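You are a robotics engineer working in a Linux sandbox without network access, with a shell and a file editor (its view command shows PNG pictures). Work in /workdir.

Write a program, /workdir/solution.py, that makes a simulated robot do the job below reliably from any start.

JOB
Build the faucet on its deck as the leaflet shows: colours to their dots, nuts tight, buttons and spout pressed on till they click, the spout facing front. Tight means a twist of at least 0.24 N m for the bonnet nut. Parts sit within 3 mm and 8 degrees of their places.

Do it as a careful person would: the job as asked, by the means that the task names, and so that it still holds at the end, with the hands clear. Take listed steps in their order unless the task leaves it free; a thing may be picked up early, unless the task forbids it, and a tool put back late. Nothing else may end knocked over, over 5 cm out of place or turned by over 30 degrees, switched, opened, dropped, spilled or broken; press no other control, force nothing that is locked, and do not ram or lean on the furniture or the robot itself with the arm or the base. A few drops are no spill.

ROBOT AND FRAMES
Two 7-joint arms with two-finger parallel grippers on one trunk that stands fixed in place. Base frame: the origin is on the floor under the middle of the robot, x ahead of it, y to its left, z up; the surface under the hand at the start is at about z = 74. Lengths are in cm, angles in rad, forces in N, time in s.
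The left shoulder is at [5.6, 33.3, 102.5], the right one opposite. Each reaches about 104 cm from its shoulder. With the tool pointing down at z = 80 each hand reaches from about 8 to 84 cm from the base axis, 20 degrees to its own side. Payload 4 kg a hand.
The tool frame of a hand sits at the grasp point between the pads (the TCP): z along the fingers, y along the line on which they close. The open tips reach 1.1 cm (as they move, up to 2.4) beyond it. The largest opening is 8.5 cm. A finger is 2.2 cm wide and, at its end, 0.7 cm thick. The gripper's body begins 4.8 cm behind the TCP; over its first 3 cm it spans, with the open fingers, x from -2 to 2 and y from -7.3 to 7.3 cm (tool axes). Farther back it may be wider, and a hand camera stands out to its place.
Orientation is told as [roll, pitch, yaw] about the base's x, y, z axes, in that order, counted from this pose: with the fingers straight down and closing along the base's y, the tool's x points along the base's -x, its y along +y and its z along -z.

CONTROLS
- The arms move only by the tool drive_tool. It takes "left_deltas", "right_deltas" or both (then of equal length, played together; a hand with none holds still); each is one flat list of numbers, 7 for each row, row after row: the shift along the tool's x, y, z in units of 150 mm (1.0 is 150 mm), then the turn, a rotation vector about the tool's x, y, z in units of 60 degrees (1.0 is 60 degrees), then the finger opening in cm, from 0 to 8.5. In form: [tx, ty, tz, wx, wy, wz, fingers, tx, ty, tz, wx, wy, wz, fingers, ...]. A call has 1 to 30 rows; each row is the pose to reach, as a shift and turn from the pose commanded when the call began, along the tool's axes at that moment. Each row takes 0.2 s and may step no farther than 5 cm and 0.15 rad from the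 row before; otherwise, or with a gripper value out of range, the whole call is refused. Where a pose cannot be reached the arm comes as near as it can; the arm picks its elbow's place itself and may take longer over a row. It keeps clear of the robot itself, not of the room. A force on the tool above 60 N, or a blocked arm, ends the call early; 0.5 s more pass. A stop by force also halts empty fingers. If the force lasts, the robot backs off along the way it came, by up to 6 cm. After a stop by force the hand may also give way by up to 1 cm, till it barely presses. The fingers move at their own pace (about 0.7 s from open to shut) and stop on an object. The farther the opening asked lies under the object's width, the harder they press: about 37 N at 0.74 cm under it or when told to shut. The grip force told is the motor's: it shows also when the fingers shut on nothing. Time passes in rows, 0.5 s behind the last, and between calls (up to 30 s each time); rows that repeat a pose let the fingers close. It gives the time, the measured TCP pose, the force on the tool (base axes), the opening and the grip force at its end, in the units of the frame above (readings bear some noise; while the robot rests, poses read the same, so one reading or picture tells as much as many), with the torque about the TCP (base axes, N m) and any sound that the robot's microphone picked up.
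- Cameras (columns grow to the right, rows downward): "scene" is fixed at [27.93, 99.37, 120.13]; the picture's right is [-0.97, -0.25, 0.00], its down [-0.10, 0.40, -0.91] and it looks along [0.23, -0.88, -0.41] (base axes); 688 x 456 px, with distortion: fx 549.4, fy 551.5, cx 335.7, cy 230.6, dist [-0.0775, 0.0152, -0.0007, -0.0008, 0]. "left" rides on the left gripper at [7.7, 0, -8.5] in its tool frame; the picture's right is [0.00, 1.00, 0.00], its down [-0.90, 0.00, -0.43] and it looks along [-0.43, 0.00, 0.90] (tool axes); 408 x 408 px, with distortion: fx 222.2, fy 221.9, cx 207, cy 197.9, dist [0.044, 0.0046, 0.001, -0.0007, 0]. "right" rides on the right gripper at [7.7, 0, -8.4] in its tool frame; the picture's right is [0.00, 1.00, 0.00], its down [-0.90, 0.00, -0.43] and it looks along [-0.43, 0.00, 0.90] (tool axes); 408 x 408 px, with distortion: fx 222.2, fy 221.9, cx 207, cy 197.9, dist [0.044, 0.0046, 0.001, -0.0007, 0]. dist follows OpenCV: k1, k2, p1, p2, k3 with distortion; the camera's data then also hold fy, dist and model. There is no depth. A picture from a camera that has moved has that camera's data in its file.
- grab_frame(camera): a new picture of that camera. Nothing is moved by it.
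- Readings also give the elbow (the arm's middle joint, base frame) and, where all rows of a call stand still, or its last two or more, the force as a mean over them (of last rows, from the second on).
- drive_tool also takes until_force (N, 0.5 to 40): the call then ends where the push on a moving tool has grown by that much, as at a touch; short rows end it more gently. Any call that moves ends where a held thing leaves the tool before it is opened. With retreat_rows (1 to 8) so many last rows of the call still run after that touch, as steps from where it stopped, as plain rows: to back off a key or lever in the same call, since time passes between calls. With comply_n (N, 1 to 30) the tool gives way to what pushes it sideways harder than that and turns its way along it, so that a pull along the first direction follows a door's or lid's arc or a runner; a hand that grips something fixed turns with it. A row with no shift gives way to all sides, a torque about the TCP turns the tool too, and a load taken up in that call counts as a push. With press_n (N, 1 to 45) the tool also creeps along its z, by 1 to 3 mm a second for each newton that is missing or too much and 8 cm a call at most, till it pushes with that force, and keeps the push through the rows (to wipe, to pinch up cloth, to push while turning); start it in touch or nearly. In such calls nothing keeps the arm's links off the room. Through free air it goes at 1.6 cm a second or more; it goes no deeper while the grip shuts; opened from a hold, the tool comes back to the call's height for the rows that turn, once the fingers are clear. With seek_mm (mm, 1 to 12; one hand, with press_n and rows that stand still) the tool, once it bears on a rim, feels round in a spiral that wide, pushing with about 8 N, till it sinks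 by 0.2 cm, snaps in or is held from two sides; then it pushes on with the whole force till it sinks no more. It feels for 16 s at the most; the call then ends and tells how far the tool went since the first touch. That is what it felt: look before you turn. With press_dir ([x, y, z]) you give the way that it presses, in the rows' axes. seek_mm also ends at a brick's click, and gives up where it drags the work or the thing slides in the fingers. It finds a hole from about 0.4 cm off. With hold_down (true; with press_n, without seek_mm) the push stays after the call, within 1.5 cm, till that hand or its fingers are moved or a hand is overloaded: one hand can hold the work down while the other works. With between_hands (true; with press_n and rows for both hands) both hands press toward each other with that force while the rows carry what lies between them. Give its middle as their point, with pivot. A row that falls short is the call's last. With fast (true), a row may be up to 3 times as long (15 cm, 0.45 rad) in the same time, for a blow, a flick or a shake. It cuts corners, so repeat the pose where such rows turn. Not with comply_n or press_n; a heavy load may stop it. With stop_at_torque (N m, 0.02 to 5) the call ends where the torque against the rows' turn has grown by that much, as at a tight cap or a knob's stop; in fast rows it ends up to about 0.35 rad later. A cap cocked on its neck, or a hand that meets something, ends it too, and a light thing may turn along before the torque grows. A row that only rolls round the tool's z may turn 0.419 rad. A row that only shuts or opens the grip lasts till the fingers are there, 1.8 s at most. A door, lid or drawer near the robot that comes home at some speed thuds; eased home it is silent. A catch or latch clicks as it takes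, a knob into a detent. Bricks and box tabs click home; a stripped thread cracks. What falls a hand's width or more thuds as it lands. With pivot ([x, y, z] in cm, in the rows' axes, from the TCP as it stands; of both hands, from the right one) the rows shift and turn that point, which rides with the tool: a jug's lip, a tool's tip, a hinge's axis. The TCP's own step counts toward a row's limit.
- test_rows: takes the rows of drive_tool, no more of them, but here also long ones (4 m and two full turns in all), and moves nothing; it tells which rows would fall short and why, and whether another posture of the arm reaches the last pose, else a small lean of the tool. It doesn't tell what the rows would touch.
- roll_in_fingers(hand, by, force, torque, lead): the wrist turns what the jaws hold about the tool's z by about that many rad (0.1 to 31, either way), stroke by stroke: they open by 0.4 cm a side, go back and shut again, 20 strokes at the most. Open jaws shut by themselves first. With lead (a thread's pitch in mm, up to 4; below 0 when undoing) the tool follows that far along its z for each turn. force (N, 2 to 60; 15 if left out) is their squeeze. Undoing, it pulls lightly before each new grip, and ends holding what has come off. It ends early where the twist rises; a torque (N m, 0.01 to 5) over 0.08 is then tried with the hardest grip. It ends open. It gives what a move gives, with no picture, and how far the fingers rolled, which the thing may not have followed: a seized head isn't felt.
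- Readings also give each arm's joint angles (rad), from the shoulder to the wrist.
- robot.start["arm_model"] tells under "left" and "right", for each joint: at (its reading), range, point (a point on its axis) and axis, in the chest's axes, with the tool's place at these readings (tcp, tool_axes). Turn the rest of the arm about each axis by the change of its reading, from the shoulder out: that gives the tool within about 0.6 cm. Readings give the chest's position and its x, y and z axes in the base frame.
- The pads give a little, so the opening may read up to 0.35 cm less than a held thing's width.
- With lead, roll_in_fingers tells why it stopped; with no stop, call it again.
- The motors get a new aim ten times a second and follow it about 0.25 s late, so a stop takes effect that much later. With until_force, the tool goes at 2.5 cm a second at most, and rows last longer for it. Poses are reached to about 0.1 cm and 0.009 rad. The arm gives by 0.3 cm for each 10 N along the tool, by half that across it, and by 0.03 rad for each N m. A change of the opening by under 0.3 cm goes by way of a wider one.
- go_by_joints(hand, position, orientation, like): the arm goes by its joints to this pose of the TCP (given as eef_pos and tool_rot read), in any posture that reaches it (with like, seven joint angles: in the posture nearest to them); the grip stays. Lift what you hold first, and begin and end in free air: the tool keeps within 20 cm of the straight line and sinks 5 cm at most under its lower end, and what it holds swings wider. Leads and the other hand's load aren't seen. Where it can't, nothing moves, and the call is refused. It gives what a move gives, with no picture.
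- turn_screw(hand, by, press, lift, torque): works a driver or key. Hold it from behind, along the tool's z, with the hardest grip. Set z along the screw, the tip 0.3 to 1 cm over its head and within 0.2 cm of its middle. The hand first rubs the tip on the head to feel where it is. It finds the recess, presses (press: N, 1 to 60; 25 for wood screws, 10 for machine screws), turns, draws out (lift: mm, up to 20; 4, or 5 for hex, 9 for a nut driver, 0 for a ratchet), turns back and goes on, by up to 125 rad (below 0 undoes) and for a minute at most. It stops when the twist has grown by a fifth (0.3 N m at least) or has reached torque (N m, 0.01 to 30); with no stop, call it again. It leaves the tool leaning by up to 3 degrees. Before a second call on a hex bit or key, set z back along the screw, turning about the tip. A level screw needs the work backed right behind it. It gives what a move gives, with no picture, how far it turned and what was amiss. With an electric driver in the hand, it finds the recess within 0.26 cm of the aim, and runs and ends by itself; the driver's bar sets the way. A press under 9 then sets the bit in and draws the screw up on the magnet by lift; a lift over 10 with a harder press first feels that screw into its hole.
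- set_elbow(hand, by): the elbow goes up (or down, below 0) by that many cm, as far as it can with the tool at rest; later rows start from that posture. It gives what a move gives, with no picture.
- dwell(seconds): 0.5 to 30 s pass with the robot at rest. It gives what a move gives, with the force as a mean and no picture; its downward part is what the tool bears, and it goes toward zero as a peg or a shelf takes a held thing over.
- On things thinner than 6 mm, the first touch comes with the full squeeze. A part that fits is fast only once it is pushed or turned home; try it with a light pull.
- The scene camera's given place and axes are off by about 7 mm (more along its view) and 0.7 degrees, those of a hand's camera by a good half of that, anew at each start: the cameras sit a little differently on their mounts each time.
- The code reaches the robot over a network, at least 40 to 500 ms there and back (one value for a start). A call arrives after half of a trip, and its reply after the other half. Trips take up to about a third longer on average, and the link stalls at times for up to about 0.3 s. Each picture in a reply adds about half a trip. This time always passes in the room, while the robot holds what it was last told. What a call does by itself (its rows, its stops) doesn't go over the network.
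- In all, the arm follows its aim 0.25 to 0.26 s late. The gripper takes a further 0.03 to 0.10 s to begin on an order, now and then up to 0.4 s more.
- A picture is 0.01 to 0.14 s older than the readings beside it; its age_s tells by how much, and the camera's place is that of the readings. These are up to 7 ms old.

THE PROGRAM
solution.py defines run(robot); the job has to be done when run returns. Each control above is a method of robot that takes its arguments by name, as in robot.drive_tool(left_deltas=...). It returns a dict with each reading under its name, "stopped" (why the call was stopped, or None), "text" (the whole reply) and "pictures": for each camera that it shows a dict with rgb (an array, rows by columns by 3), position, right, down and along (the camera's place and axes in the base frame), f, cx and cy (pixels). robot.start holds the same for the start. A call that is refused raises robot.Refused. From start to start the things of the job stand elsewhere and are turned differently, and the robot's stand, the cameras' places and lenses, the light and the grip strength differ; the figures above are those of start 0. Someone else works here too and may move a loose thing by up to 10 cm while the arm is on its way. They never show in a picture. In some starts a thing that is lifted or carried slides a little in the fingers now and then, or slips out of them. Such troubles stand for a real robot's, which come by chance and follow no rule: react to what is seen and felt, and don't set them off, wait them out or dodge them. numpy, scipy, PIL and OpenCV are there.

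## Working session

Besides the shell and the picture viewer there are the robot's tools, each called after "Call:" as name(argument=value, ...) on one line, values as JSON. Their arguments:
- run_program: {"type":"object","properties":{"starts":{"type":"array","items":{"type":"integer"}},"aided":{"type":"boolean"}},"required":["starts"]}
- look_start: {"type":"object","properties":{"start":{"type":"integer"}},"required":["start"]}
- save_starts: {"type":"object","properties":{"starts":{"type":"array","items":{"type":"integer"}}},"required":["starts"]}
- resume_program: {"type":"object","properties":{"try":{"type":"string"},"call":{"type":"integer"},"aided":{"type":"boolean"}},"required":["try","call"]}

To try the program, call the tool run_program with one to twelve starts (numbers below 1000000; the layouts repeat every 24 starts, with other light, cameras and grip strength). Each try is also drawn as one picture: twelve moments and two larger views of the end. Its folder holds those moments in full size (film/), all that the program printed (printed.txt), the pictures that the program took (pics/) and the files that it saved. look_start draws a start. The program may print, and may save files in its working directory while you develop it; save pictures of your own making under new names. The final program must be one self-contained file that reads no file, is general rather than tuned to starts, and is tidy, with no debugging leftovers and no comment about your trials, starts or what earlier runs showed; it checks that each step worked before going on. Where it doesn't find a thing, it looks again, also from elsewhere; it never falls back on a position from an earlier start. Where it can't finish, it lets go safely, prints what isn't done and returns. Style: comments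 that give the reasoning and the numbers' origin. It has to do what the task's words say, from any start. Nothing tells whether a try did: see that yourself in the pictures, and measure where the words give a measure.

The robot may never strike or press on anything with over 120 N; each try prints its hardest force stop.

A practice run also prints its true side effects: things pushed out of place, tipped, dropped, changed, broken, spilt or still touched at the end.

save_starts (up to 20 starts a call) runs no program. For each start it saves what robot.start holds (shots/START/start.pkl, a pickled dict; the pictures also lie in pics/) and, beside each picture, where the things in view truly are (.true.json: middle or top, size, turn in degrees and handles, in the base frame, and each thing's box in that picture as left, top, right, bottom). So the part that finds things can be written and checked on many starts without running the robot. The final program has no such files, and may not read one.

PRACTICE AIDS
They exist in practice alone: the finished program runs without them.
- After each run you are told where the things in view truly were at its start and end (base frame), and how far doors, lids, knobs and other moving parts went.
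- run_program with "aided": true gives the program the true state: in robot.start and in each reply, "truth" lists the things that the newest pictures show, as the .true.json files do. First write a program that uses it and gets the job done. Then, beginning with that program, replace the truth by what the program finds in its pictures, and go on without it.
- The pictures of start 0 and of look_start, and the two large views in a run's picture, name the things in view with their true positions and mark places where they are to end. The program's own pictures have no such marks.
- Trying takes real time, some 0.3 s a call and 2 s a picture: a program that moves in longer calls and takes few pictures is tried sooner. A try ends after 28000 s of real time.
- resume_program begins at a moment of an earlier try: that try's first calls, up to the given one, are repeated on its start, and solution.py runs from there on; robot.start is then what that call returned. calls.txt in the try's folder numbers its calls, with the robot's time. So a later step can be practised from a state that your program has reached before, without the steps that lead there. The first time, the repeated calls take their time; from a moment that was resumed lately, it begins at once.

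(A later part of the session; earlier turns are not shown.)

```bash
cd /workdir; cat src/d_find.py
```

```text
# --------------------------------------------------------------------------------- finding

class Plan:
    """A grid over a stretch of the bench, onto which the pictures are laid, level by level."""
    CELL = 0.2

    def __init__(self, views, low, high):
        self.views, self.low = views, np.array(low[:2], float)
        self.x, self.y = np.meshgrid(*(np.arange(low[k], high[k], self.CELL) for k in (0, 1)), indexing="ij")

    def tint(self, name, z):
        """The weighted sum of a tint over the views, and the sum of the weights."""
        total, weights = np.zeros((2, *self.x.shape), np.float32)
        for view in self.views:
            # Sights flatter than 48 degrees from upright show more of a part's flank than of its top.
            reach = 1.1 * (view.eye[2] - z)
            low, high = (np.clip((view.eye[:2] + r - self.low) / self.CELL, 0, self.x.shape).astype(int)
                         for r in (-reach, reach))
            if (high > low).all():
                x, y = self.x[low[0]:high[0], :1].astype(np.float32), self.y[:1, low[1]:high[1]].astype(np.float32)
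                value, free = view.sample(name, view.project(x, y, float(z)))
                weight = ramp(np.hypot(x - float(view.eye[0]), y - float(view.eye[1])), float(reach), 0.4 * float(reach))
                total[low[0]:high[0], low[1]:high[1]] += weight * value
                weights[low[0]:high[0], low[1]:high[1]] += weight * free
        return total, weights

    def ring(self, name, z, inner, outer, lobes=0):
        """Mean of a tint on a ring round each cell; with lobes, that harmonic of it (complex)."""
        n = int(np.ceil(outer / self.CELL))
        x, y = np.mgrid[-n:n + 1, -n:n + 1] * self.CELL
        ring = ((np.hypot(x, y) >= inner - 0.01) & (np.hypot(x, y) <= outer + 0.01)).astype(np.float32)
        ring /= ring.sum()
        total, weights = self.tint(name, z)
        weights = cv2.filter2D(weights, -1, ring)
        if lobes:
            wave = ring * np.exp(1j * lobes * np.arctan2(y, x))
            total = cv2.filter2D(total, -1, wave.real) + 1j * cv2.filter2D(total, -1, wave.imag)
        else:
            total = cv2.filter2D(total, -1, ring)
        return total / np.maximum(weights, 1e-3), weights > 0.05

    def likeness(self, zones, colour, floor):
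        """How well each cell matches the zones (0 to 1), and a cross's yaw there."""
        shares, yaw = [], np.zeros_like(self.x)
        for name, z, inner, outer in zones:
            if name == "cross":
                wave, known = self.ring("grey", floor + z, inner, outer, lobes=4)
                share, yaw = np.minimum(np.abs(wave) / 0.17, 1), np.angle(wave) / 4
            else:
                tint = name.lstrip("-").replace("own", colour or "")
                share, known = self.ring(tint, floor + z, inner, outer)
                share = 1 - share if name[0] == "-" else share
            shares.append(np.clip(share, 0, 1) * known)
        return np.prod(shares, 0) ** (2 / len(shares)), yaw

    def covered(self, outline):
        mask = np.zeros(self.x.shape, np.uint8)
        cv2.fillConvexPoly(mask, np.round((outline[:, 1::-1] - self.low[::-1]) / self.CELL).astype(np.int32), 1)
        return mask > 0

    def peaks(self, zones, colour, floor, allowed, count, least):
        """The best matching places: (likeness, position, yaw)."""
        score, yaw = self.likeness(zones, colour, floor)
        score = score * allowed
        found = []
        while len(found) < count and score.max() > least:
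            k = np.unravel_index(np.argmax(score), score.shape)
            found.append((float(score[k]), np.array([self.x[k], self.y[k], floor]), float(yaw[k])))
            score[np.hypot(self.x - self.x[k], self.y - self.y[k]) < 2.5] = 0
        return found


def facing(views, pos, count=3):
    """The views that look most steeply down on a place."""
    usable = [v for v in views if v.shows(np.array([pos]), 0.3)[0]]
    return sorted(usable, key=lambda v: apart(v.eye, pos) / (v.eye[2] - pos[2]))[:count]


def measure(views, thing, span):
    """Fit a standing part to the pictures.  Returns the fitted part and the strength of its edges."""
    freedoms = on_table(span)
    if thing.kind in (HANDLE, SPOUT):
        freedoms.append(spin(UP, 0.15))
    if thing.kind is SPOUT:
        freedoms.append(spin(thing.axes[:, 1], 0.05))   # it leans on its peg
    pos, axes, quality = fit(views, thing.kind.shape, thing.pos, thing.axes, freedoms)
    return Thing(thing.kind, thing.colour, pos, axes), quality


def candidates(plan, kind, colour, floor, allowed, count):
    """Parts of one kind in the plan, as (score, part); colours and edges must both agree."""
    found = []
    for likeness, pos, yaw in plan.peaks(kind.zones, colour, floor, allowed, count, 0.15):
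        views = facing(plan.views, pos + kind.height * UP)
        thing, quality = measure(views, Thing(kind, colour, pos, turn(yaw * UP)), 0.6)
        found.append((likeness * quality, thing))
    return found


def find_dot(views, colour, near=None):
    """A coloured dot on the deck's grey top: (likeness, position), or None."""
    low, high = BENCH if near is None else (near[:2] - 4, near[:2] + 4)
    zones = [("own", 0, 0, 0.5), ("grey", 0, 1.0, 1.25)]
    found = [peak[:2] for view in views for peak in Plan([view], low, high).peaks(zones, colour, DECK_TOP, 1, 1, 0.4)]
    return max(found, key=lambda peak: peak[0], default=None)


@dataclass
class Deck:
    pos: np.ndarray   # the foot of the middle post
    yaw: float        # of its x, which points to the back
    sides: dict       # for each dot's colour, +1 on the left or -1 on the right

    def at(self, x, y, z):
        return np.r_[(self.pos + turn(self.yaw * UP) @ [x, y, 0])[:2], z]

    def outline(self):
        return rectangle(self.at(0, DECK_MIDDLE_Y, TABLE), self.yaw, (-DECK_HALF[0], DECK_HALF[0]), DECK_HALF[1])


def rectangle(origin, yaw, x_range, half_y):
    (near, far), y = x_range, half_y
    return origin + np.array([(near, -y, 0), (far, -y, 0), (far, y, 0), (near, y, 0)]) @ turn(yaw * UP).T


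def find_deck(views):
    """The deck from its two dots, which lie 20.4 apart along its front."""
    red, blue = (find_dot(views, colour) for colour in ("red", "blue"))
    if red is None or blue is None or abs(apart(red[1], blue[1]) - 2 * VALVE_Y) > 2.5:
        return None
    side = 1 if red[1][1] > blue[1][1] else -1
    left = side * (red[1] - blue[1])
    yaw = np.arctan2(-left[0], left[1])
    return Deck((red[1] + blue[1]) / 2 - DOT_X * heading(yaw), yaw, {"red": side, "blue": -side})


DOT, VALVE_RIM, HOLE = flat(0.7), flat(1.03, 1.35), flat(1.41)


def calibrate(views, deck):
    """Solve for both cameras' mount errors and the deck's place, from the deck's known marks.

    First the dots alone, found by colour however far off; then, twice, all marks by their edges.
    Returns the median misfit in pixels.
    """
    cameras = list({id(v.camera): v.camera for v in views}.values())
    dots = [(DOT, (DOT_X, side * VALVE_Y, DECK_TOP), 1.0, colour) for colour, side in deck.sides.items()]
    rims = [(VALVE_RIM, (0, side * VALVE_Y, VALVE_TOP), 0.5, None) for side in (1, -1)]
    for marks in [dots] + 2 * [dots + rims + [(HOLE, (0, HOLE_Y, DECK_TOP), 0.7, None)]]:
        sightings = []
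        for view, (shape, place, weight, colour) in itertools.product(views, marks):
            pos = deck.at(*place)
            if marks is dots:
                dot = find_dot([view], colour, pos)
                if dot is None:
                    continue
                pos = dot[1]
            rim = circle(pos, shape[0].rings[-1][0] + 0.2, 8)
            if view.shows(rim, 0.3).all() and apart(view.eye, pos) < 1.1 * (view.eye[2] - pos[2]):
                pos, _, quality = fit([view], shape, pos, np.eye(3), on_table(0.4))
                if quality > 0.35:
                    sightings.append((view, place, view.pixels(pos), weight))
        if min(sum(s[0].camera is camera for s in sightings) for camera in cameras) < 4:
            return np.inf

        def misfit(x):
            deck.pos[:2], deck.yaw = x[:2], x[2]
            for k, camera in enumerate(cameras):
                camera.error = x[3 + 6 * k:9 + 6 * k].copy()
            for view in views:
                view.refresh()
            # The mounts are told to be off by some 0.4 cm and 0.007 rad; a mark reads to 0.15 px.
            prior = [camera.error * 0.15 / np.repeat([0.4, 0.007], 3) for camera in cameras]
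            return np.concatenate([w * (v.pixels(deck.at(*place)) - uv) for v, place, uv, w in sightings] + prior)

        guess = np.concatenate([deck.pos[:2], [deck.yaw]] + [camera.error for camera in cameras])
        best = least_squares(misfit, guess, loss="soft_l1", f_scale=0.2, x_scale="jac")
        left_over = np.median(np.abs(misfit(best.x)))
    return left_over


def find_leaflet(views, deck):
    """Middle of the leaflet's lower edge and its yaw: paper just within its outline, mat just outside."""
    across = np.linspace(1 - LEAFLET_HALF, LEAFLET_HALF - 1, 14)
    ends = [(side, z) for side in (-1, 1) for z in (0.5, 1, 1.5, 2, 3, 4, 5)]
    inner = np.array([(0.5 * LEAFLET_LEAN, y, 0.5) for y in across]
                     + [(z * LEAFLET_LEAN, side * (LEAFLET_HALF - 0.5), z) for side, z in ends])
    outer = np.array([(-0.9, y, 0) for y in across] + [(z - 0.5, side * (LEAFLET_HALF + 1.0), 0) for side, z in ends])
    best, spans = np.r_[deck.at(22, 2.5, 0)[:2], 0], np.array([12, 14, 0.24])   # it stands behind the gaskets
    for per_side in (12, 4):
        grid = best + spans * np.array(list(itertools.product(np.linspace(-1, 1, 2 * per_side + 1), repeat=3)))
        cos, sin = np.cos(grid[:, 2:]), np.sin(grid[:, 2:])
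        score = 1
        for tint, q in (("paper", inner), ("mat", outer)):
            points = np.dstack([grid[:, :1] + cos * q[:, 0] - sin * q[:, 1], grid[:, 1:2] + sin * q[:, 0] + cos * q[:, 1],
                                TABLE + q[:, 2] + 0 * cos])
            total, seen = np.sum([view.sample(tint, view.pixels(points)) for view in facing_region(views, best[:2], 42)], 0)
            score = score * (total / np.maximum(seen, 0.5)).mean(1)
        good = score >= score.max() - 0.01
        best, spans = grid[good].mean(0) if per_side == 4 else grid[np.argmax(score)], spans * 1.5 / per_side
    return np.r_[best[:2], TABLE], best[2], float(score.max())


def facing_region(views, pos, radius):
    return [view for view in views if apart(view.eye, pos) < radius] or views


def outlines(plan, mask):
    """The patches of a mask over a plan, largest first, as (area, convex outline on the table)."""
    found = cv2.findContours(mask.astype(np.uint8), cv2.RETR_EXTERNAL, cv2.CHAIN_APPROX_SIMPLE)[0]
    hulls = [cv2.convexHull(outline) for outline in found]
    return sorted(((cv2.contourArea(hull) * plan.CELL ** 2,
                    np.c_[plan.low + plan.CELL * hull[:, 0, ::-1], np.full(len(hull), TABLE)]) for hull in hulls),
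                  key=lambda patch: -patch[0])


def patches(plan, tint, z, closing):
    """Where a tint prevails: specks under 0.8 cm are dropped and gaps under closing are bridged."""
    total, weights = plan.tint(tint, z)
    mask = cv2.morphologyEx((total > 0.4 * weights + 0.01).astype(np.uint8), cv2.MORPH_OPEN, np.ones((5, 5), np.uint8))
    return cv2.morphologyEx(mask, cv2.MORPH_CLOSE, np.ones((2 * int(closing / plan.CELL / 2) + 1,) * 2, np.uint8))


def depth_inside(outline, pos):
    """How far a place lies inside an outline; below 0 outside."""
    return cv2.pointPolygonTest(outline[:, :2].astype(np.float32), (float(pos[0]), float(pos[1])), True)


def find_spout(views, near, span):
    """The standing spout near a place: grey along its bend and not beside it.  Returns (score, part)."""
    line = spout_line(np.linspace(0, PI, 11))
    offsets = np.arange(-span, span + 0.1, 0.6)
    grid = np.array(list(itertools.product(offsets + near[0], offsets + near[1], np.arange(0, 2 * PI, PI / 24))))
    cos, sin = np.cos(grid[:, 2:]), np.sin(grid[:, 2:])
    views = facing(views, np.r_[near[:2], TABLE + 10], 4)
    if not views:
        return 0.0, None

    def share(tint, q):
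        points = np.dstack([grid[:, :1] + cos * q[:, 0] - sin * q[:, 1], grid[:, 1:2] + sin * q[:, 0] + cos * q[:, 1],
                            HOLDER_TOP + q[:, 2] + 0 * cos])
        total, seen = np.sum([view.sample(tint, view.pixels(points)) for view in views], 0)
        return (total / np.maximum(seen, 0.5)).mean(1)

    holder = np.array([(x, y, 0) for x in (-2, 0, 2.5, 5, 7) for y in (-2, 2)], float)
    score = (share("grey", line) * (1 - share("grey", np.vstack([line[3:8] + 1.8 * EY, line[3:8] - 1.8 * EY])))
             * (0.3 + share("warm", holder)))
    x, y, yaw = grid[np.argmax(score)]
    spout, quality = measure(views, Thing(SPOUT, None, np.array([x, y, HOLDER_TOP]), turn(yaw * UP)), 0.6)
    return float(score.max() * quality), spout
```

```bash
cd /workdir; cat src/e_plan.py src/f_arm.py
```

```text
# -------------------------------------------------------------------------------- planning

FINGERS_DOWN = np.diag([1.0, -1.0, -1.0])
READING_ZERO = np.diag([-1.0, 1.0, -1.0])   # the tool's axes when tool_rot reads zero
TILTS = (0.0, 0.12, 0.24, 0.36, 0.5, 0.65, 0.8)
WRIST_BACK, STRETCH = 30.95, 72.5   # TCP to wrist, and shoulder to wrist 1 cm short of the straight arm
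ROOM_TO_GRIP, ROOM_TO_LET_GO = 2.2, 1.6   # how much wider than the part the jaws open


@dataclass(eq=False)
class Pose:
    """The TCP, the bearing of the hand's camera side, and how far the fingers lean to that side."""
    pos: np.ndarray
    bearing: float
    tilt: float = 0.0

    @property
    def axes(self):
        return turn(self.bearing * UP) @ turn(-self.tilt * EY) @ FINGERS_DOWN

    def shifted(self, by):
        return replace(self, pos=self.pos + by)

    def at_height(self, z):
        return replace(self, pos=np.r_[self.pos[:2], z])

    def toward(self, other, step):
        """Poses on the straight way to another, at most step and 0.13 rad apart; the last is the other."""
        turning = np.hypot(other.bearing - self.bearing, other.tilt - self.tilt)
        count = max(1, int(np.ceil(max(np.linalg.norm(other.pos - self.pos) / step, turning / 0.13))))
        return [Pose(*(a + k / count * (b - a) for a, b in
                       ((self.pos, other.pos), (self.bearing, other.bearing), (self.tilt, other.tilt))))
                for k in range(1, count + 1)]


def gripper_points(*openings):
    """Points on the hand's outside in the tool frame, about 1 cm apart."""
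    def grid(xs, ys, zs):
        return [(x, side * y, z) for x in xs for y in ys for z in zs for side in (1, -1)]

    points = (grid((-2, 0, 2), np.arange(0, 7.4, 1.04), [-4.8])       # palm and links
              + grid((6.3, 7.4, 8.5, 9.6), (0, 0.85, 1.7), [-7.6])    # camera
              + grid((-5, -4), (0, 1.2, 2.4), [-8.5])                 # box across from it
              + grid((5, 6.5, 8), (0, 1.6, 3.2, 4.7), (-14, -16)))    # housing behind it
    for opening in openings:
        half, tip = opening / 2, tip_reach(opening)
        points += grid((-1.1, 0, 1.1), (half, half + 0.7), [tip])
        points += grid((-1.1, 0, 1.1), (half, half + 1.45), tip - np.array([0.6, 1.6, 2.6]))
        for back in (3.5, 4.3, 5.1, 5.9):
            points += grid((-2, 0, 2), (half, min(7.3, half + 1.5 + 1.3 * (back - 3.2))), [tip - back])
    return np.vstack([points] + [circle(z * UP, 4.7) for z in (-8, -12, -16, -21, -26, -31)])


class Room:
    """The height of all that stands on the bench, from columns (outline, top)."""
    CELL, LOW = 0.25, BENCH[0] - 30

    def __init__(self, columns, floor=TABLE):
        tops = np.full(((BENCH[1] + 30 - self.LOW) / self.CELL).astype(int), floor, np.float32)
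        for outline, top in sorted(columns, key=lambda column: column[1]):
            corners = np.round((outline[:, 1::-1] - self.LOW[::-1]) / self.CELL).astype(np.int32)
            cv2.fillConvexPoly(tops, cv2.convexHull(corners), float(max(top, floor)))
        self.widened = {0: tops}

    def tops(self, points, margin):
        """The highest top within margin of each point."""
        if margin not in self.widened:
            size = 2 * int(round(margin / self.CELL)) + 1
            self.widened[margin] = cv2.dilate(self.widened[0], cv2.getStructuringElement(cv2.MORPH_ELLIPSE, (size, size)))
        tops = self.widened[margin]
        cells = np.clip(np.round((points[:, :2] - self.LOW) / self.CELL).astype(int), 0, np.array(tops.shape) - 1)
        return tops[cells[:, 0], cells[:, 1]]

    def lowest(self, pose, body, margin):
        """The height of the TCP at which a body (points in the tool frame) comes down on something."""
        offsets = body @ pose.axes.T
        return float((self.tops(pose.pos + offsets, margin) - offsets[:, 2]).max())

    def route(self, start, goal, body, least):
        """A way from above start to above goal that keeps 2 cm from everything, and no higher than that.

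        It climbs and sinks at 45 degrees and does not dip between two obstacles.
        """
        poses = [start] + start.toward(goal, 2.4)
        need = np.array([max(self.lowest(pose, body, 2.0) + 1.8, least) for pose in poses])
        need[0], need[-1] = max(need[0], start.pos[2]), max(need[-1], goal.pos[2])
        rows = np.arange(len(poses))
        z = (need - 2.4 * np.abs(rows[:, None] - rows)).max(1)
        z = np.minimum(np.maximum.accumulate(z), np.maximum.accumulate(z[::-1])[::-1])
        return [pose.at_height(height) for pose, height in zip(poses, z)]


def grip_pose(thing, bearing, tilt):
    """Where the tool stands to grip an upright part.

    A leaning finger's lower corner comes to the height of kind.tip, and the part's axis
    runs through the middle of the finger's section 0.8 cm above that corner.
    """
    pose = Pose(np.zeros(3), bearing, tilt)
    slope = max(np.tan(abs(tilt)), 1e-6)
    middle = (min(0.8 / slope, 2.2 / np.cos(tilt) - 0.8 * slope) - 0.8 * slope) / 2
    side = 1 if tilt >= 0 else -1
    corner = thing.pos + thing.kind.tip * UP - side * middle * heading(bearing)
    return pose.shifted(corner + pose.axes @ [side * 1.1, 0, -tip_reach(thing.kind.width)])


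def grip_bearings(thing, outward):
    """Bearings at which the jaws can take a part, within the wrist's range round outward."""
    if thing.kind is HANDLE:
        bearings = thing.yaw + PI / 4 + np.arange(4) * PI / 2   # the fingers go between its arms
    elif thing.kind is SPOUT:
        bearings = np.array([thing.yaw + PI])                   # the bend passes out under the palm
    else:
        bearings = outward + np.arange(24) * PI / 12
    return [outward + d for d in wrap(bearings - outward) if abs(d) < 2.3]


def pose_cost(arm, pose, room, body):
    """What a working pose costs: lean, twist, stretch and crowding.  Infinite where it cannot be had."""
    wrist = pose.pos - WRIST_BACK * pose.axes[:, 2]
    stretch = np.linalg.norm(wrist + 8 * UP - arm.shoulder)   # it is approached from 8 cm higher
    if stretch > STRETCH or arm.side * pose.pos[1] < -30:     # farther across, it would meet the other arm
        return np.inf
    tight = [room.lowest(pose, body, margin) > pose.pos[2] + 0.02 for margin in (0.25, 0.75, 1.25, 2.0)]
    if tight[0]:
        return np.inf
    return (1.5 * abs(pose.tilt) + 0.15 * abs(pose.bearing - arm.outward(pose.pos)) + 0.005 * stretch
            + 0.1 * max(stretch - 68, 0) + np.dot(tight[1:], (1.2, 0.5, 0.2)))


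def best_grip(arm, thing, tilt, room, slack):
    """The cheapest way for one arm to hold a part where it stands: (cost, pose)."""
    body = gripper_points(thing.kind.width, thing.kind.width + slack)
    poses = [grip_pose(thing, bearing, tilt) for bearing in grip_bearings(thing, arm.outward(thing.pos))]
    return min(((pose_cost(arm, pose, room, body), pose) for pose in poses),
               key=lambda option: option[0], default=(np.inf, None))


@dataclass
class Carry:
    """A planned move of a part by one arm; the lean stays the same, so the part stays upright."""
    cost: float
    arm: object
    take: Pose
    put: Pose


def plan_carry(arms, thing, from_room, goal, to_room, most_tilt):
    plans = []
    for arm, tilt in itertools.product(arms, (t for t in TILTS if t <= most_tilt)):
        take_cost, take = best_grip(arm, thing, tilt, from_room, ROOM_TO_GRIP)
        if take_cost < np.inf:
            put_cost, put = best_grip(arm, goal, tilt, to_room, ROOM_TO_LET_GO)
            if put_cost < np.inf:
                plans.append(Carry(take_cost + put_cost, arm, take, put))
    return min(plans, key=lambda plan: plan.cost, default=None)


# ------------------------------------------------------------------------------------ arms

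SHOULDER = np.array([5.6, 33.3, 0.0])   # from the chest
SAFE_TIPS = TABLE + 13.0                # empty fingers travel over the tallest loose part, wherever it may be


class Arm:
    """One arm.  Rows count from the commanded pose, which no reading tells, so it is kept in aim."""

    def __init__(self, robot, hand):
        self.robot, self.hand, self.side = robot, hand, 1 if hand == "left" else -1
        self.reply = robot.start
        self.shoulder = np.array(robot.start["chest position"]) + SHOULDER * [1, self.side, 1]
        self.rest = Pose(np.array([42.0, 52.0 * self.side, TABLE + 26]), 0.0)
        self.opening = self.read("width")
        self.aim = self.pose()
        self.held = None     # the part in the jaws, in the tool frame
        self.heard = ""
        self.camera = Camera(robot.start["pictures"][hand], *self.frame())

    def read(self, name):
        return self.reply[f"{self.hand}_{name}"]

    def frame(self):
        return (np.array(self.read("eef_pos"), float),
                Rotation.from_euler("xyz", self.read("tool_rot")).as_matrix() @ READING_ZERO)

    def outward(self, pos):
        return np.arctan2(pos[1] - self.shoulder[1], pos[0] - self.shoulder[0])

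    def pose(self):
        """The measured pose; the last joint tells which way round the bearing counts."""
        pos, axes = self.frame()
        roughly = self.outward(pos) - self.side * self.read("joint angles")[6]
        bearing = roughly + wrap(np.arctan2(axes[0, 1], -axes[1, 1]) - roughly)
        return Pose(pos, bearing, np.arctan2(axes[2, 0], -axes[2, 2]))

    def load(self):
        """The held part in the base frame."""
        return self.held.carried(*self.frame())

    def look(self):
        reply = self.robot.grab_frame(camera=self.hand)
        self.heard += str(reply.get("heard", ""))
        dev_look(self, reply)  # DEV
        return View(reply["pictures"][self.hand], self.camera, self.read("width"))

    def call(self, control, **arguments):
        try:
            self.reply = getattr(self.robot, control)(**arguments)
        except self.robot.Refused as refusal:
            raise Trouble(f"the {self.hand} arm refused a move ({refusal})") from None
        self.heard += str(self.reply.get("heard", ""))
        return self.reply["stopped"] or ""

    def drive(self, poses, **options):
        """Go through poses, one to a row.  Returns whether a touch asked for in options ended it."""
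        for first in range(0, len(poses), 30):
            rows, origin, axes = [], self.aim.pos, self.aim.axes
            for pose in poses[first:first + 30]:
                twist = Rotation.from_matrix(axes.T @ pose.axes).as_rotvec()
                rows += [*((pose.pos - origin) @ axes / 15), *(twist / (PI / 3)), self.opening]
            stop = self.call("drive_tool", **{f"{self.hand}_deltas": [float(x) for x in rows]}, **options)
            short = any("out of reach" in key for key in self.reply)
            self.aim = self.pose() if stop or short else pose
            if "left the tool" in stop:
                raise self.lose()
            if short or (stop and not options):
                raise Trouble(f"the {self.hand} arm did not get there ({stop or 'out of reach'})")
            if stop:
                return True
        return False

    def lose(self):
        """Note that the jaws are empty, and where the part was last."""
        lost, self.held = self.held and self.load(), None
        return Dropped(lost)

    def move(self, *goals, step=4.0):
        """A free move.  The arm arrives within about 0.15 cm, so the reading slowly mends the aim."""
        poses = [self.aim]
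        for goal in goals:
            poses += poses[-1].toward(goal, step)
        self.drive(poses[1:] + 2 * poses[-1:])
        now = self.pose()
        self.aim = Pose(*(a + 0.3 * (b - a) for a, b in ((self.aim.pos, now.pos), (self.aim.bearing, now.bearing),
                                                         (self.aim.tilt, now.tilt))))

    def settle(self, goal):
        """Take out what is left of a move's error; friction in the joints leaves some 0.07 cm."""
        for _ in range(3):
            error = goal.pos - self.pose().pos
            if np.hypot(*error[:2]) < 0.08 and abs(error[2]) < 0.12:
                break
            self.drive(3 * [self.aim.shifted(0.8 * error)])
            self.check_jaws()

    def check_jaws(self):
        if self.held and self.read("width") < max(self.held.kind.width - 0.9, 0.3):
            raise self.lose()

    def travel(self, goal, room, opening=None):
        """Go over all obstacles to above goal; it ends higher than goal where the room demands."""
        self.opening = self.opening if opening is None else opening
        body = gripper_points(self.read("width"), self.held.kind.width if self.held else self.opening)
        if self.held:
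            way = room.route(self.aim, goal, np.vstack([body, self.held.surface()]), 0)
        else:
            way = room.route(self.aim, goal, body, SAFE_TIPS + tip_reach(self.opening))
        # The first pose is repeated, so that the lagging arm is up before it moves off.
        self.move(way[0], *way, step=3.5)
        self.check_jaws()

    def lower(self, z, force, step):
        """Go straight down till the TCP is at z or something pushes back.  Returns whether it touched."""
        poses = self.aim.toward(self.aim.at_height(z), step)
        return self.drive(poses + 2 * poses[-1:], until_force=force)

    def set_jaws(self, opening):
        self.opening = float(np.clip(opening, 0, 8.5))
        self.drive(4 * [self.aim])

    def take_posture(self, pose):
        """Go by the joints to a pose, elbow up and the last joint in the middle of its range."""
        out = self.outward(pose.pos)
        like = [-self.side * out, 0.4, 0, 1.5, 0, 1.2, -self.side * (pose.bearing - out)]
        angles = Rotation.from_matrix(pose.axes @ READING_ZERO).as_euler("xyz")
        self.call("go_by_joints", hand=self.hand, position=pose.pos.tolist(), orientation=angles.tolist(),
                  like=[float(x) for x in like])
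        self.aim = self.pose()

    def park(self, room):
        """Out of the other arm's way.  The elbow wanders from move to move; here it is set right."""
        if np.linalg.norm(self.aim.pos - self.rest.pos) > 1:
            self.travel(self.rest, room)
        if abs(self.read("joint angles")[2]) > 0.8:
            self.take_posture(self.rest)
```

```bash
cd /workdir; cat src/g_bench.py src/h_job.py
```

```text
# ------------------------------------------------------------------------------- the bench

LOOKING_DOWN = 0.445   # the tilt at which a hand's camera looks straight down
SURVEY_Z = TABLE + 34
# Two rows of camera places for each hand, (x, y, tilt); from that height a picture spans 60 cm.
SURVEY = {"left": [(50, 46, 0), (50, 20, 0), (68, 20, LOOKING_DOWN), (68, 46, LOOKING_DOWN)],
          "right": [(50, -58, 0), (50, -32, 0), (50, -6, 0),
                    (68, -6, LOOKING_DOWN), (68, -32, LOOKING_DOWN), (68, -58, LOOKING_DOWN)]}
LEAST_SCORE = 0.2      # parts score 0.4 to 0.8, most look-alikes under 0.2


class Bench:
    """What is known of the bench, and the looking that keeps it up to date."""

    def __init__(self, robot):
        self.arms = [Arm(robot, hand) for hand in ("left", "right")]
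        self.deck = self.leaflet = self.mat = None
        self.fixtures = []   # columns of the racks and holders
        self.pedestals = []  # where the gaskets lay at first
        self.loose, self.mounted = [], []

    # ---- the room

    def room(self, without=None, site=None):
        """The obstacles; but for one loose part, or for what stands on one site of the deck."""
        if self.mat is None:
            return Room([], HOLDER_TOP + SPOUT.height)
        columns = [(self.deck.outline(), DECK_TOP)] + self.fixtures
        columns += [(circle(self.deck.at(0, y, 0), 1.4), top)
                    for y, top in ((VALVE_Y, VALVE_TOP), (0, POST_TOP), (-VALVE_Y, VALVE_TOP)) if y != site]
        columns += [(circle(pos, 1.5), RACK_TOP + 0.8) for pos in self.pedestals
                    if without is None or apart(pos, without.pos) > 1.5]
        for thing in self.loose + self.mounted:
            if thing is not without and (site is None or apart(thing.pos, self.deck.at(0, site, 0)) > 1.5):
                columns += thing.columns()
        foot, yaw = self.leaflet
        for z in np.arange(0, LEAFLET_HEIGHT, 0.5):
            columns.append((rectangle(foot, yaw, (z * LEAFLET_LEAN, 18), LEAFLET_HALF), TABLE + z + 0.5))
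        return Room(columns)

    def engage(self, arm):
        """Clear the way for one arm."""
        for other in self.arms:
            if other is not arm:
                other.park(self.room())

    def picture(self, arm, eye, bearing, tilt):
        pose = Pose(np.zeros(3), bearing, tilt)
        self.engage(arm)
        arm.travel(pose.shifted(eye - pose.axes @ arm.camera.mount_pos), self.room(), opening=0)
        return arm.look()

    def nearer_arm(self, pos):
        return min(self.arms, key=lambda arm: apart(arm.shoulder, pos))

    # ---- the first look

    def explore(self):
        for arm in self.arms:
            arm.take_posture(arm.rest)
        views = self.survey()
        for arm in self.arms:
            arm.camera.mat = mat_colour([view.rgb for view in views if view.camera is arm.camera])
        for view in views:
            view.refresh()
        self.deck = find_deck(views)
        if self.deck is None:
            views += self.survey(shift=(-6, -8))
            self.deck = find_deck(views)
        if self.deck is None:
            raise GiveUp("the deck was not found")
        spout_views = self.spot_spout(Plan(views, *BENCH))
        self.chart(views)   # good to a cm, which is enough to go near the deck
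        self.calibrate(views)
        for view in spout_views:
            view.refresh()
        self.loose = [measure(spout_views, thing, 1.0)[0] for thing in self.loose if thing.kind is SPOUT]
        self.chart(views)

    def survey(self, shift=(0, 0)):
        return [self.picture(arm, np.array([x + shift[0], y + shift[1], SURVEY_Z]), 0.0, tilt)
                for arm in self.arms for x, y, tilt in SURVEY[arm.hand]]

    def calibrate(self, views):
        """Close pictures of the deck, from sides that tell a camera's shift from its turn."""
        for rise in (0, 3):
            for arm in self.arms:
                y, across = arm.side * 3, -arm.side * PI / 2
                for x, y, z, bearing, tilt in ((-7, y, 22, 0, LOOKING_DOWN), (2, y, 21, 0, 0),
                                               (0, -2, 22, across, 0.25), (0, 2, 21, -across * 0.7, 0.1)):
                    views = views + [self.picture(arm, self.deck.at(x, y, DECK_TOP + z + rise), bearing, tilt)]
            misfit = calibrate(views, self.deck)
            note("calibration", misfit, self.deck, [arm.camera.error for arm in self.arms])  # DEV
            if misfit < 0.3:
                return
        raise GiveUp("the cameras could not be calibrated on the deck")

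    def blocks(self, plan, mat):
        """Outlines of the wooden racks and holders on the mat."""
        found = outlines(plan, patches(plan, "wood", TABLE + 1.3, 1.0))
        return [outline for area, outline in found if area > 10 and depth_inside(mat, outline.mean(0)) > 0]

    def spot_spout(self, plan):
        """Its arch shows well only from the side, so each block gets two pictures, farthest from the deck first."""
        mat = outlines(plan, patches(plan, "mat", TABLE, 1.0))[0][1]
        middles = [(outline.min(0) + outline.max(0)) / 2 for outline in self.blocks(plan, mat)]
        for middle in sorted(middles, key=lambda pos: -apart(pos, self.deck.pos))[:4]:
            views = [self.picture(self.nearer_arm(middle), np.r_[middle[:2] + (-5, y), SURVEY_Z], 0.0, LOOKING_DOWN)
                     for y in (-9, 9)]
            score, spout = find_spout(views, middle, 5.4)
            note("spout", middle, score, spout and (spout.pos, spout.yaw, spout.axes[:, 2]))  # DEV
            if score > 0.12:
                self.loose.append(spout)
                return views
        return []

    def chart(self, views):
        plan = Plan(views, *BENCH)
        self.mat = outlines(plan, patches(plan, "mat", TABLE, 1.0))[0][1]
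        self.leaflet = find_leaflet(views, self.deck)[:2]
        self.take_stock(plan, first=True)
        self.pedestals = [thing.pos for thing in self.loose if thing.kind is GASKET]
        self.fixtures = []
        for outline in self.blocks(plan, self.mat):
            middle = outline.mean(0)
            if any(apart(middle, pos) < 7 for pos in self.pedestals):
                self.fixtures.append((outline, TABLE + 0.6))   # the board under the gaskets
            elif all(apart(middle, thing.pos) > 1.5 for thing in self.loose if thing.kind is not SPOUT):
                self.fixtures.append((outline, TABLE + 2.4))
        dev_chart(self, views)  # DEV

    # ---- parts

    def open_ground(self, plan):
        return (plan.covered(self.mat) & ~plan.covered(self.deck.outline())
                & ~plan.covered(rectangle(*self.leaflet, (0, 18), LEAFLET_HALF)))

    def take_stock(self, plan, first=False):
        """Find all parts that are not on the deck yet; the best matches claim their places first."""
        ground, wanted, offers = self.open_ground(plan), {}, []
        for kind, colour, count in KIT:
            wanted[kind, colour] = count - sum(t.kind is kind and t.colour == colour for t in self.mounted)
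            if wanted[kind, colour]:
                floor = RACK_TOP if kind is GASKET else TABLE
                offers += candidates(plan, kind, colour, floor, ground, wanted[kind, colour] + 2)
        self.loose = [thing for thing in self.loose if thing.kind is SPOUT]
        for score, thing in sorted(offers, key=lambda offer: -offer[0]):
            clash = any(apart(thing.pos, other.pos) < 0.8 * (thing.kind.radius + other.kind.radius)
                        for other in self.loose if other.kind is not SPOUT)
            if score > LEAST_SCORE and wanted[thing.kind, thing.colour] and not clash:
                wanted[thing.kind, thing.colour] -= 1
                self.loose.append(thing)
                note("stock", thing.name, round(score, 2), thing.pos, round(thing.yaw, 2))  # DEV
            elif score > 0.15:  # DEV
                note("  rejected", thing.name, round(score, 2), thing.pos)  # DEV
        note("missing", [(k.name, c, n) for (k, c), n in wanted.items() if n])  # DEV

    def sight(self, views, thing, span):
        """Look for one part within span of its known place; if it is there, it gets its new place."""
        if thing.kind is SPOUT:
            # Seen end-on, its place cannot be bettered, only confirmed.
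            offers = [(measure(views, thing, 0.3)[1], thing)]
        else:
            plan = Plan(views, thing.pos - span - 4, thing.pos + span + 4)
            ground = self.open_ground(plan) & (np.hypot(plan.x - thing.pos[0], plan.y - thing.pos[1]) < span)
            offers = [(score, found) for score, found in candidates(plan, thing.kind, thing.colour, thing.pos[2], ground, 3)
                      if all(apart(found.pos, other.pos) > 2 for other in self.loose if other is not thing)]
        score, found = max(offers, key=lambda offer: offer[0], default=(0, None))
        note("sight", thing.name, span, round(score, 2), found and found.pos - thing.pos, found and round(found.yaw - thing.yaw, 2))  # DEV
        if score > LEAST_SCORE:
            thing.pos, thing.axes = found.pos, found.axes
        return score > LEAST_SCORE

    def restock(self):
        self.take_stock(Plan(self.survey(), *BENCH))


# --------------------------------------------------------------------------------- the job

NUT_TORQUE = 0.36   # 0.24 is asked; the wrist's reading scatters by some 0.04
NUT_PITCH = 2.0     # mm
NUT_TIGHT = 2.2     # height of the tight nut over the deck


@dataclass(eq=False)
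class Step:
    """One picture of the leaflet: which part, on which site along the deck, and its foot's height over the deck."""
    kind: Kind
    colour: str
    site: float
    seat: float

    def __str__(self):
        place = {0: "middle post", HOLE_Y: "sprayer hole"}.get(self.site, "left valve" if self.site > 0 else "right valve")
        return f"{self.colour + ' ' if self.colour else ''}{self.kind.name} at the {place}"


def leaflet_steps(sides):
    steps = [Step(GASKET, None, site, 0.0) for site in (VALVE_Y, 0, -VALVE_Y)]
    for colour in ("red", "blue"):
        site = sides[colour] * VALVE_Y
        steps += [Step(CARTRIDGE, colour, site, 0.85), Step(NUT, None, site, 2.75), Step(COVER, None, site, 0.4),
                  Step(HANDLE, None, site, 5.1), Step(BUTTON, colour, site, 7.1)]
    return steps + [Step(BUSH, None, 0, 0.8), Step(FLANGE, None, 0, 0.4), Step(SPOUT, None, 0, 2.8),
                    Step(COLLAR, None, HOLE_Y, -1.8), Step(SPRAYER, None, HOLE_Y, -1.2)]


class Job(Bench):

    def goal(self, step):
        """The part of a step as it is to stand: handles square to the deck, the spout's outlet to the front."""
        return Thing(step.kind, step.colour, self.deck.at(0, step.site, DECK_TOP + step.seat), turn((self.deck.yaw + PI) * UP))

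    def rim(self, step):
        """The highest point of what already stands on a step's site."""
        return float(self.room().tops(np.array([self.goal(step).pos]), 0.5)[0])

    def plan_step(self, thing, step):
        # The fingers may end below a gasket, so on the deck it is let go a little above its seat.
        goal = self.goal(step)
        goal.pos[2] += max(0.05 - step.kind.tip, 0)
        return plan_carry(self.arms, thing, self.room(without=thing), goal, self.room(without=thing, site=step.site), step.kind.lean)

    # ---- taking and leaving

    def approach(self, thing, planner):
        """Hover over a part and measure it, till it stays where it is.  Returns the plan for it."""
        for _ in range(4):
            carry, was = planner(thing), thing.pos
            if carry is None:
                raise Trouble(f"no way to grip the {thing.name}")
            arm, take = carry.arm, carry.take
            self.engage(arm)
            arm.travel(take.shifted(-8 * take.axes[:, 2]), self.room(), opening=min(thing.kind.width + 4, 8.5))
            view = arm.look()
            if not self.sight([view], thing, 2.5) and not self.sight([view], thing, 12):
                raise Missing(thing)
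            if apart(was, thing.pos) < 1.5:
                bearing = min(grip_bearings(thing, take.bearing), key=lambda b: abs(b - take.bearing))
                return replace(carry, take=grip_pose(thing, bearing, take.tilt))
        raise Trouble(f"the {thing.name} does not stay in its place")

    def pick(self, thing, carry):
        arm, take, kind = carry.arm, carry.take, thing.kind
        arm.opening = kind.width + ROOM_TO_GRIP
        body = gripper_points(arm.opening)
        over = max(self.room().lowest(take, body, 1.25) + 0.8, take.pos[2] + 1.5)
        arm.move(take.at_height(max(over, arm.aim.pos[2])), take.at_height(over))
        if arm.lower(take.pos[2], 4, 0.5) and arm.pose().pos[2] > take.pos[2] + 0.4:
            raise Trouble(f"the fingers met something on their way to the {thing.name}")
        arm.settle(take)
        arm.set_jaws(kind.width - 1.5)
        note("grip", thing.name, arm.read("width"), arm.read("gripper_force"), arm.pose().pos - take.pos, round(take.bearing, 2), take.tilt)  # DEV
        if abs(arm.read("width") - kind.width) > 0.3 or arm.read("gripper_force") < 5:
            arm.set_jaws(kind.width + ROOM_TO_GRIP)
            raise Trouble(f"the jaws did not close on the {thing.name}")
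        if kind is HANDLE:
            thing.axes = turn((arm.pose().bearing + PI / 4) * UP)   # the jaws square it to themselves
        arm.held = thing.within(*arm.frame())
        arm.held.pos[1] = 0                                         # and they draw any part to their middle
        self.loose.remove(thing)
        dev_held(arm, "gripped")  # DEV
        if thing.pos[2] > TABLE + 1:
            arm.move(arm.aim.shifted((4 if kind is SPOUT else 1.5) * UP), step=0.7)   # gently off its peg

    def holding_pose(self, arm, pos, bearing):
        """The pose in which the held part stands upright with its foot at pos."""
        axis = arm.held.axes[:, 2]
        pose = Pose(np.zeros(3), bearing, np.arctan2(axis[0], -axis[2]))
        return pose.shifted(pos - pose.axes @ arm.held.pos)

    def let_go(self, arm):
        """Open without pushing, and rise clear of the part.  Returns the part."""
        thing = arm.load()
        arm.drive(2 * [replace(arm.aim, pos=arm.pose().pos)])
        arm.held = None
        arm.set_jaws(thing.kind.width + ROOM_TO_LET_GO)
        clear = thing.surface()[:, 2].max() + 1.0 + tip_reach(arm.opening)
        arm.move(arm.aim.at_height(max(clear, arm.aim.pos[2] + 6)), step=2.0)
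        return thing

    def set_down(self, arm, spot, bearing):
        pose = self.holding_pose(arm, spot, bearing)
        arm.travel(pose, self.room())
        arm.lower(pose.pos[2] - 1.0, 3, 0.25)
        thing = self.let_go(arm)
        thing.pos[2], thing.axes = TABLE, turn(thing.yaw * UP)
        self.loose.append(thing)
        return thing

    def free_spots(self, thing, toward):
        """Bare places on the mat for a part, the least out of its way first."""
        spots = np.array([(x, y, TABLE) for x in np.arange(36, 76, 3.0) for y in np.arange(-54, 55, 3.0)])
        spots = spots[self.room(without=thing).tops(spots, 5.0) < TABLE + 0.1]
        spots = [spot for spot in spots if depth_inside(self.mat, spot) > 7]
        return sorted(spots, key=lambda spot: apart(spot, thing.pos) + apart(spot, toward))

    def bring_nearer(self, thing, step):
        """Set a part down where an arm can take it on to its place."""
        room = self.room(without=thing)
        for spot in self.free_spots(thing, self.goal(step).pos):
            there = replace(thing, pos=spot)

            def planner(part):
                return plan_carry(self.arms, part, room, there, room, TILTS[-1])

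            if planner(thing) and self.plan_step(there, step):
                carry = self.approach(thing, planner)
                self.pick(thing, carry)
                return self.set_down(carry.arm, spot, carry.put.bearing)
        raise Trouble(f"the {thing.name} cannot be reached")

    # ---- setting in

    def insert(self, arm, step, bearing):
        """Lower the held part to its seat; wherever it bears too early, feel round for the way on."""
        goal, rim = self.goal(step), self.rim(step)
        if step.kind is SPOUT:
            bearing = arm.aim.bearing + wrap(goal.yaw - arm.held.carried(arm.aim.pos, arm.aim.axes).yaw)
        seated = self.holding_pose(arm, goal.pos, bearing)
        above = seated.shifted((rim + 0.7 - goal.pos[2]) * UP)
        arm.travel(above, self.room())
        arm.move(above)
        arm.settle(above)
        dev_held(arm, "above")  # DEV
        was, seeks = np.inf, 0
        for _ in range(10):
            # A chamfer's sideways push ends the call too, but leaves the hand nearer the middle.
            touched = arm.lower(seated.pos[2] - 0.6, 4 if was == np.inf else 7, 0.3)
            high = arm.load().pos[2] - goal.pos[2]
            note("insert", step, touched, round(high, 2), arm.load().pos[:2] - goal.pos[:2], arm.heard)  # DEV
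            if high < 0.45:
                return
            if high > was - 0.1:
                if seeks == 2:
                    break
                arm.drive([arm.aim], press_n=8, seek_mm=4, press_dir=(-UP @ arm.aim.axes).tolist())
                arm.aim, seeks = arm.pose(), seeks + 1
            was = high
        raise Trouble(f"the {step.kind.name} did not go on")

    def press_home(self, arm):
        """Press the held part down, harder each time, till it clicks."""
        for force in (10, 20, 30):
            if "snap" in arm.heard or "click" in arm.heard:
                return
            arm.lower(arm.aim.pos[2] - 0.03 * force - 0.6, force, 0.15)
            arm.drive(2 * [replace(arm.aim, pos=arm.pose().pos)])
            note("press", force, arm.load().pos, arm.heard)  # DEV
        if "snap" not in arm.heard and "click" not in arm.heard:
            raise Trouble("no click was heard")

    def tighten(self, nut, step):
        room = self.room(site=step.site)
        cost, pose, arm = min(((*best_grip(arm, nut, 0.0, room, ROOM_TO_GRIP), arm) for arm in self.arms), key=lambda o: o[0])
        self.engage(arm)
        arm.travel(pose, self.room(), opening=NUT.width + ROOM_TO_GRIP)
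        arm.lower(pose.pos[2], 4, 0.5)
        arm.settle(pose)
        rolled = 0.0
        for _ in range(3):
            stop = arm.call("roll_in_fingers", hand=arm.hand, by=25, lead=NUT_PITCH, torque=NUT_TORQUE)
            arm.aim, arm.opening = arm.pose(), arm.read("width")
            rolled += arm.reply["fingers rolled"]
            note("roll", rolled, stop, arm.aim.pos - pose.pos, arm.heard)  # DEV
            if stop:
                break
        arm.move(arm.aim.shifted(8 * UP), step=2.0)
        if "torque asked" not in stop:
            raise GiveUp("the nut did not come tight")
        nut.pos[2] = DECK_TOP + NUT_TIGHT

    def mount(self, step):
        parts = [thing for thing in self.loose if (thing.kind, thing.colour) == (step.kind, step.colour)]
        if not parts:
            raise Missing(None)
        plans = [(self.plan_step(thing, step), thing) for thing in parts]
        plan, thing = min(plans, key=lambda p: p[0].cost + 0.01 * apart(p[1].pos, self.goal(step).pos) if p[0] else np.inf)
        note("plan", step, thing.pos, plan and (plan.arm.hand, round(plan.cost, 2), plan.take, round(plan.put.bearing, 2)))  # DEV
        if plan is None:
            thing = self.bring_nearer(thing, step)
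        carry = self.approach(thing, lambda part: self.plan_step(part, step))
        self.pick(thing, carry)
        arm = carry.arm
        arm.heard = ""
        self.insert(arm, step, carry.put.bearing)
        if step.kind in (BUTTON, SPOUT):
            self.press_home(arm)
        self.let_go(arm)
        part = self.goal(step)
        self.mounted.append(part)
        dev_after(arm, part)  # DEV
        if step.kind is NUT:
            self.tighten(part, step)

    def recover(self, trouble):
        for arm in self.arms:
            if arm.held:
                arm.move(arm.aim.shifted(3 * UP), step=1.0)
                spot = self.free_spots(arm.load(), arm.load().pos)[0]
                self.set_down(arm, spot, arm.aim.bearing)
        if isinstance(trouble, (Dropped, Missing)):
            self.restock()

    def build(self):
        self.explore()
        for step in leaflet_steps(self.deck.sides):
            for _ in range(3):
                try:
                    self.mount(step)
                    break
                except Trouble as trouble:
                    print(f"{step}: {trouble}")
                    self.recover(trouble)
            else:
                print(f"NOT DONE {step}")
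        for arm in self.arms:
            arm.park(self.room())
        print("done")
        dev_final(self)  # DEV


def run(robot):
    Job(robot).build()
```

```bash
cd /workdir; cat dev.py; echo ------; cat replay.py; echo -----; cat summ.py; ls runs; du -sh runs; df -h /workdir
```

```text
"""development wrapper: logs every call and keeps pictures"""
import sys,os,pickle,builtins,time,traceback,re
import numpy as np
np.set_printoptions(suppress=True,precision=2,linewidth=250)
class State: t=0; n=0; truth=None; pics=0; robot=None
def log(*a):
    with open('log.txt','a') as f: builtins.print('%6.1f #%d'%(State.t,State.n),*a,file=f)
class Wrap:
    def __init__(s,r): s.r=r; s.start=r.start; s.Refused=r.Refused
    def __getattr__(s,name):
        def f(**kw):
            r=getattr(s.r,name)(**kw); State.n+=1; State.t=r.get('time_s',State.t)
            if r.get('truth'): State.truth=r['truth']
            h=kw.get('hand') or ('left' if 'left_deltas' in kw else 'right')
            if name!='grab_frame' and h+'_eef_pos' in r:
                o={k:v for k,v in kw.items() if 'deltas' not in k and k not in('hand','position','orientation','like','press_dir')}
                ex={k:v for k,v in r.items() if not re.match('(left|right)(_| joints)|chest|text|truth|pictures|time_s|stopped',k)}
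                log('  .',name[:5],h[0],len(kw.get(h+'_deltas',[]))//7,o or '',r[h+'_eef_pos'],r[h+'_tool_rot'],'F',r[h+'_force'],'w',r[h+'_width'],r[h+'_gripper_force'],'j',np.round(r[h+'_joint angles'],1),(r['stopped'] or '').split(';')[0],ex or '')
            elif r.get('heard'): log('  . heard',r['heard'])
            return r
        return f
def install(F):
    def dev_look(arm,reply):
        pickle.dump(dict(pic=reply['pictures'][arm.hand],hand=arm.hand,width=arm.read('width'),truth=reply.get('truth'),error=arm.camera.error,mat=arm.camera.mat,mount=(arm.camera.mount_pos,arm.camera.mount_axes),held=arm.held and (arm.held.kind.name,arm.held.colour,arm.held.pos,arm.held.axes)),open('p%04d.pkl'%State.n,'wb'))
    def tr(th):
        if not State.truth: return None
        c=th.pos+th.axes[:,2]*th.kind.height/2
        T=[t for t in State.truth if th.kind.name in t['name'] and np.linalg.norm(np.array(t['centre'])-c)<4]
        return [(np.array(t['centre'])-c,t['tilt'],t['yaw']) for t in T]
    def dev_held(arm,tag):
        v=arm.look(); th=arm.load(); x,y,z=v.tool_axes.T
        d=F.unit(np.cross(y,th.pos-v.eye))
        p,a,q=F.fit([v],th.kind.shape,th.pos,th.axes,[F.slide(d,1.0)])
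        log('held',tag,th.name,'across %.2f q %.2f'%((p-th.pos)@d,q),'true',[(e@v.tool_axes,t,yw) for e,t,yw in tr(th) or []])
    def dev_after(arm,th):
        v=arm.look()
        p,a,q=F.fit([v],th.kind.shape,th.pos,th.axes,[F.slide(F.UP,1.5)])
        p2,a2,q2=F.fit([v],th.kind.shape,th.pos,th.axes,F.on_table(0.4))
        log('after',th.name,'dz %.2f q %.2f'%(p[2]-th.pos[2],q),(p2-th.pos)[:2],'q %.2f'%q2,'true',tr(th))
    def dev_chart(b,views):
        log('leaflet',b.leaflet,'fixtures',[(o.min(0)[:2],o.max(0)[:2],z) for o,z in b.fixtures])
        import cv2
        r=b.room(); im=cv2.applyColorMap(np.clip((r.widened[0]-74)*16,0,255).astype(np.uint8),cv2.COLORMAP_TURBO)
        cv2.polylines(im,[np.round((b.mat[:,1::-1]-r.LOW[::-1])/r.CELL).astype(np.int32)],True,(255,255,255))
        cv2.imwrite('room.png',im[-100:100:-1,-100:100:-1])
    def dev_final(b):
        for y in (9,-9):
            b.picture(b.nearer_arm(b.deck.at(0,y,0)),b.deck.at(-8,y,110),0.0,0.445)
        for a in b.arms: a.park(b.room())
        log('deck',b.deck)
    F.dev_final=dev_final
    F.note=log; F.print=lambda *a:log('PRINT',*a); F.dev_look=dev_look; F.dev_held=dev_held; F.dev_after=dev_after; F.dev_chart=dev_chart
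def run(robot,fn=None):
    import faucet as F
    install(F); t=time.process_time()
    try: (fn or F.run)(Wrap(robot))
    except Exception: log('CRASH',traceback.format_exc()); print('CRASH')
    log('END cpu',time.process_time()-t)
------
"""offline: rebuild views from a run's pickles"""
from faucet import *
import faucet as F, pickle, glob, json, sys, time, resource, re
np.set_printoptions(suppress=True,precision=2,linewidth=220)
F.note=lambda *a:None
for n in('dev_chart','dev_look'): setattr(F,n,lambda *a:None)
def load(run,upto=10**9,calibrated=True,lo=0):
    fs=sorted(glob.glob(run+'/p0*.pkl')); cams={}; out=[]
    for f in fs:
        n=int(f[-8:-4])
        if n>upto+40: break
        d=pickle.load(open(f,'rb')); h=d['hand']
        if h not in cams:
            c=cams[h]=Camera.__new__(Camera); c.mount_pos,c.mount_axes=d['mount']; c.error=np.zeros(6)
        cams[h].mat=d['mat']
        if calibrated: cams[h].error=d['error']
        if lo<=n<=upto: out.append((n,d))
    V=[]
    for n,d in out:
        v=View(d['pic'],cams[d['hand']],d['width']); v.n=n; v.d={k:d[k] for k in('truth','held','hand')}; V.append(v)
    return V
def truth(s):
    T={}
    for c in('scene','left','right'):
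        for t in json.load(open(f'shots/{s%24}/pics/000_{c}.true.json'))['things']: T[t['name'],tuple(t['centre'])]=t
    return list(T.values())
def draw(view,th,col=(0,255,255),im=None,sc=2):
    if im is None: im=cv2.resize(view.rgb[:,:,::-1].copy(),None,fx=sc,fy=sc,interpolation=cv2.INTER_CUBIC)
    p,a=seen_edges(th.kind.shape,(view.eye-th.pos)@th.axes); p=p@th.axes.T+th.pos
    for u in view.pixels(p[view.shows(p)]): im[int(round(u[1]*sc+(sc-1)/2)),int(round(u[0]*sc+(sc-1)/2))]=col
    return im
def crop(im,view,pos,r,sc=2):
    u=(view.pixels(pos)*sc).astype(int); im=cv2.copyMakeBorder(im,r,r,r,r,0); u=np.clip(u,0,408*sc-1)
    return im[u[1]:u[1]+2*r,u[0]:u[0]+2*r]
if __name__=='__main__':
    V=load('runs/013_start3',45); t=time.process_time(); b=Bench.__new__(Bench); b.loose=[];b.mounted=[];b.pedestals=[]
    b.deck=find_deck(V[:10]); find_spout(V[10:12],np.array([66,-50,74.]),5.4); b.chart(V[:10]); calibrate(V[:10]+V[12:],b.deck); b.chart(V[:10])
    print(len(b.loose),'cpu',time.process_time()-t,'peak MB',resource.getrusage(resource.RUSAGE_SELF).ru_maxrss/1024)
-----
import sys,re,glob
def summ(d,full=False):
    out=[];seeks=[]
    for l in open(d+'/log.txt'):
        l=l.rstrip().replace('array','').replace('np.float64','')
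        m=re.match(r' *([\d.]+) #(\d+) (.*)',l)
        if not m: out.append(l); continue
        t,n,s=m.groups(); keep=False
        if s.startswith(('PRINT','CRASH','press','!')): keep=True
        if s.startswith('missing') and s!='missing []': keep=True
        if s.startswith('END'): keep=True
        if s.startswith('calibration'): keep=float(s.split()[1])>0.12; s=s[:20]
        if s.startswith('sight'):
            v=re.search(r'\[(.*?)\]',s); sc=float(re.search(r' (2\.5|12) ([\d.]+)',s).group(2))
            keep=sc<0.3 or not v or max(abs(float(x)) for x in v.group(1).split())>0.4
        if s.startswith('held'):
            a=float(re.search(r'across (\S+)',s).group(1)); v=re.search(r'true \[\(+\[(.*?)\]\), (\d+)',s)
            keep=abs(a)>0.3 or bool(v and (max(abs(float(x)) for x in v.group(1).split(','))>0.3 or int(v.group(2))>3))
        if s.startswith('after'):
            v=re.search(r'true \[\(+\[(.*?)\]\), (\d+)',s); keep=bool(v and (max(abs(float(x)) for x in v.group(1).split(','))>0.25 or int(v.group(2))>2))
        if s.startswith('plan'): keep=s.endswith('None')
        if s.startswith('  .'):
            if 'seek_mm' in s: seeks.append(n)
            keep=bool(re.search(r"thud|pop|crack|reach|block|above 60|left the tool",s))
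            s=re.sub(r' j \[.*?\]','',s)
        if s.startswith('roll'): keep='torque' in s and not 16<float(s.split()[1])<22
        if keep: out.append(f'{t} #{n} {s[:230]}')
    print('==',d,'seeks',len(seeks)); print('\n'.join(out))
for a in sys.argv[1:]:
    for d in sorted(glob.glob(f'runs/{a}*'),key=lambda d:int(d.split('start')[1])): summ(d)
003_start2
004_start0
005_start0
006_start0
006_start14
006_start19
006_start4
007_start0
007_start14
007_start19
007_start4
008_start0
008_start19
009_start0
010_start0
010_start24
011_start0
012_start0
012_start19
013_start1
013_start10
013_start11
013_start12
013_start2
013_start3
013_start4
013_start5
013_start6
013_start7
013_start8
013_start9
757M	runs
Filesystem      Size  Used Avail Use% Mounted on
/dev/vda        252G  2.2G   79G   3% /
```

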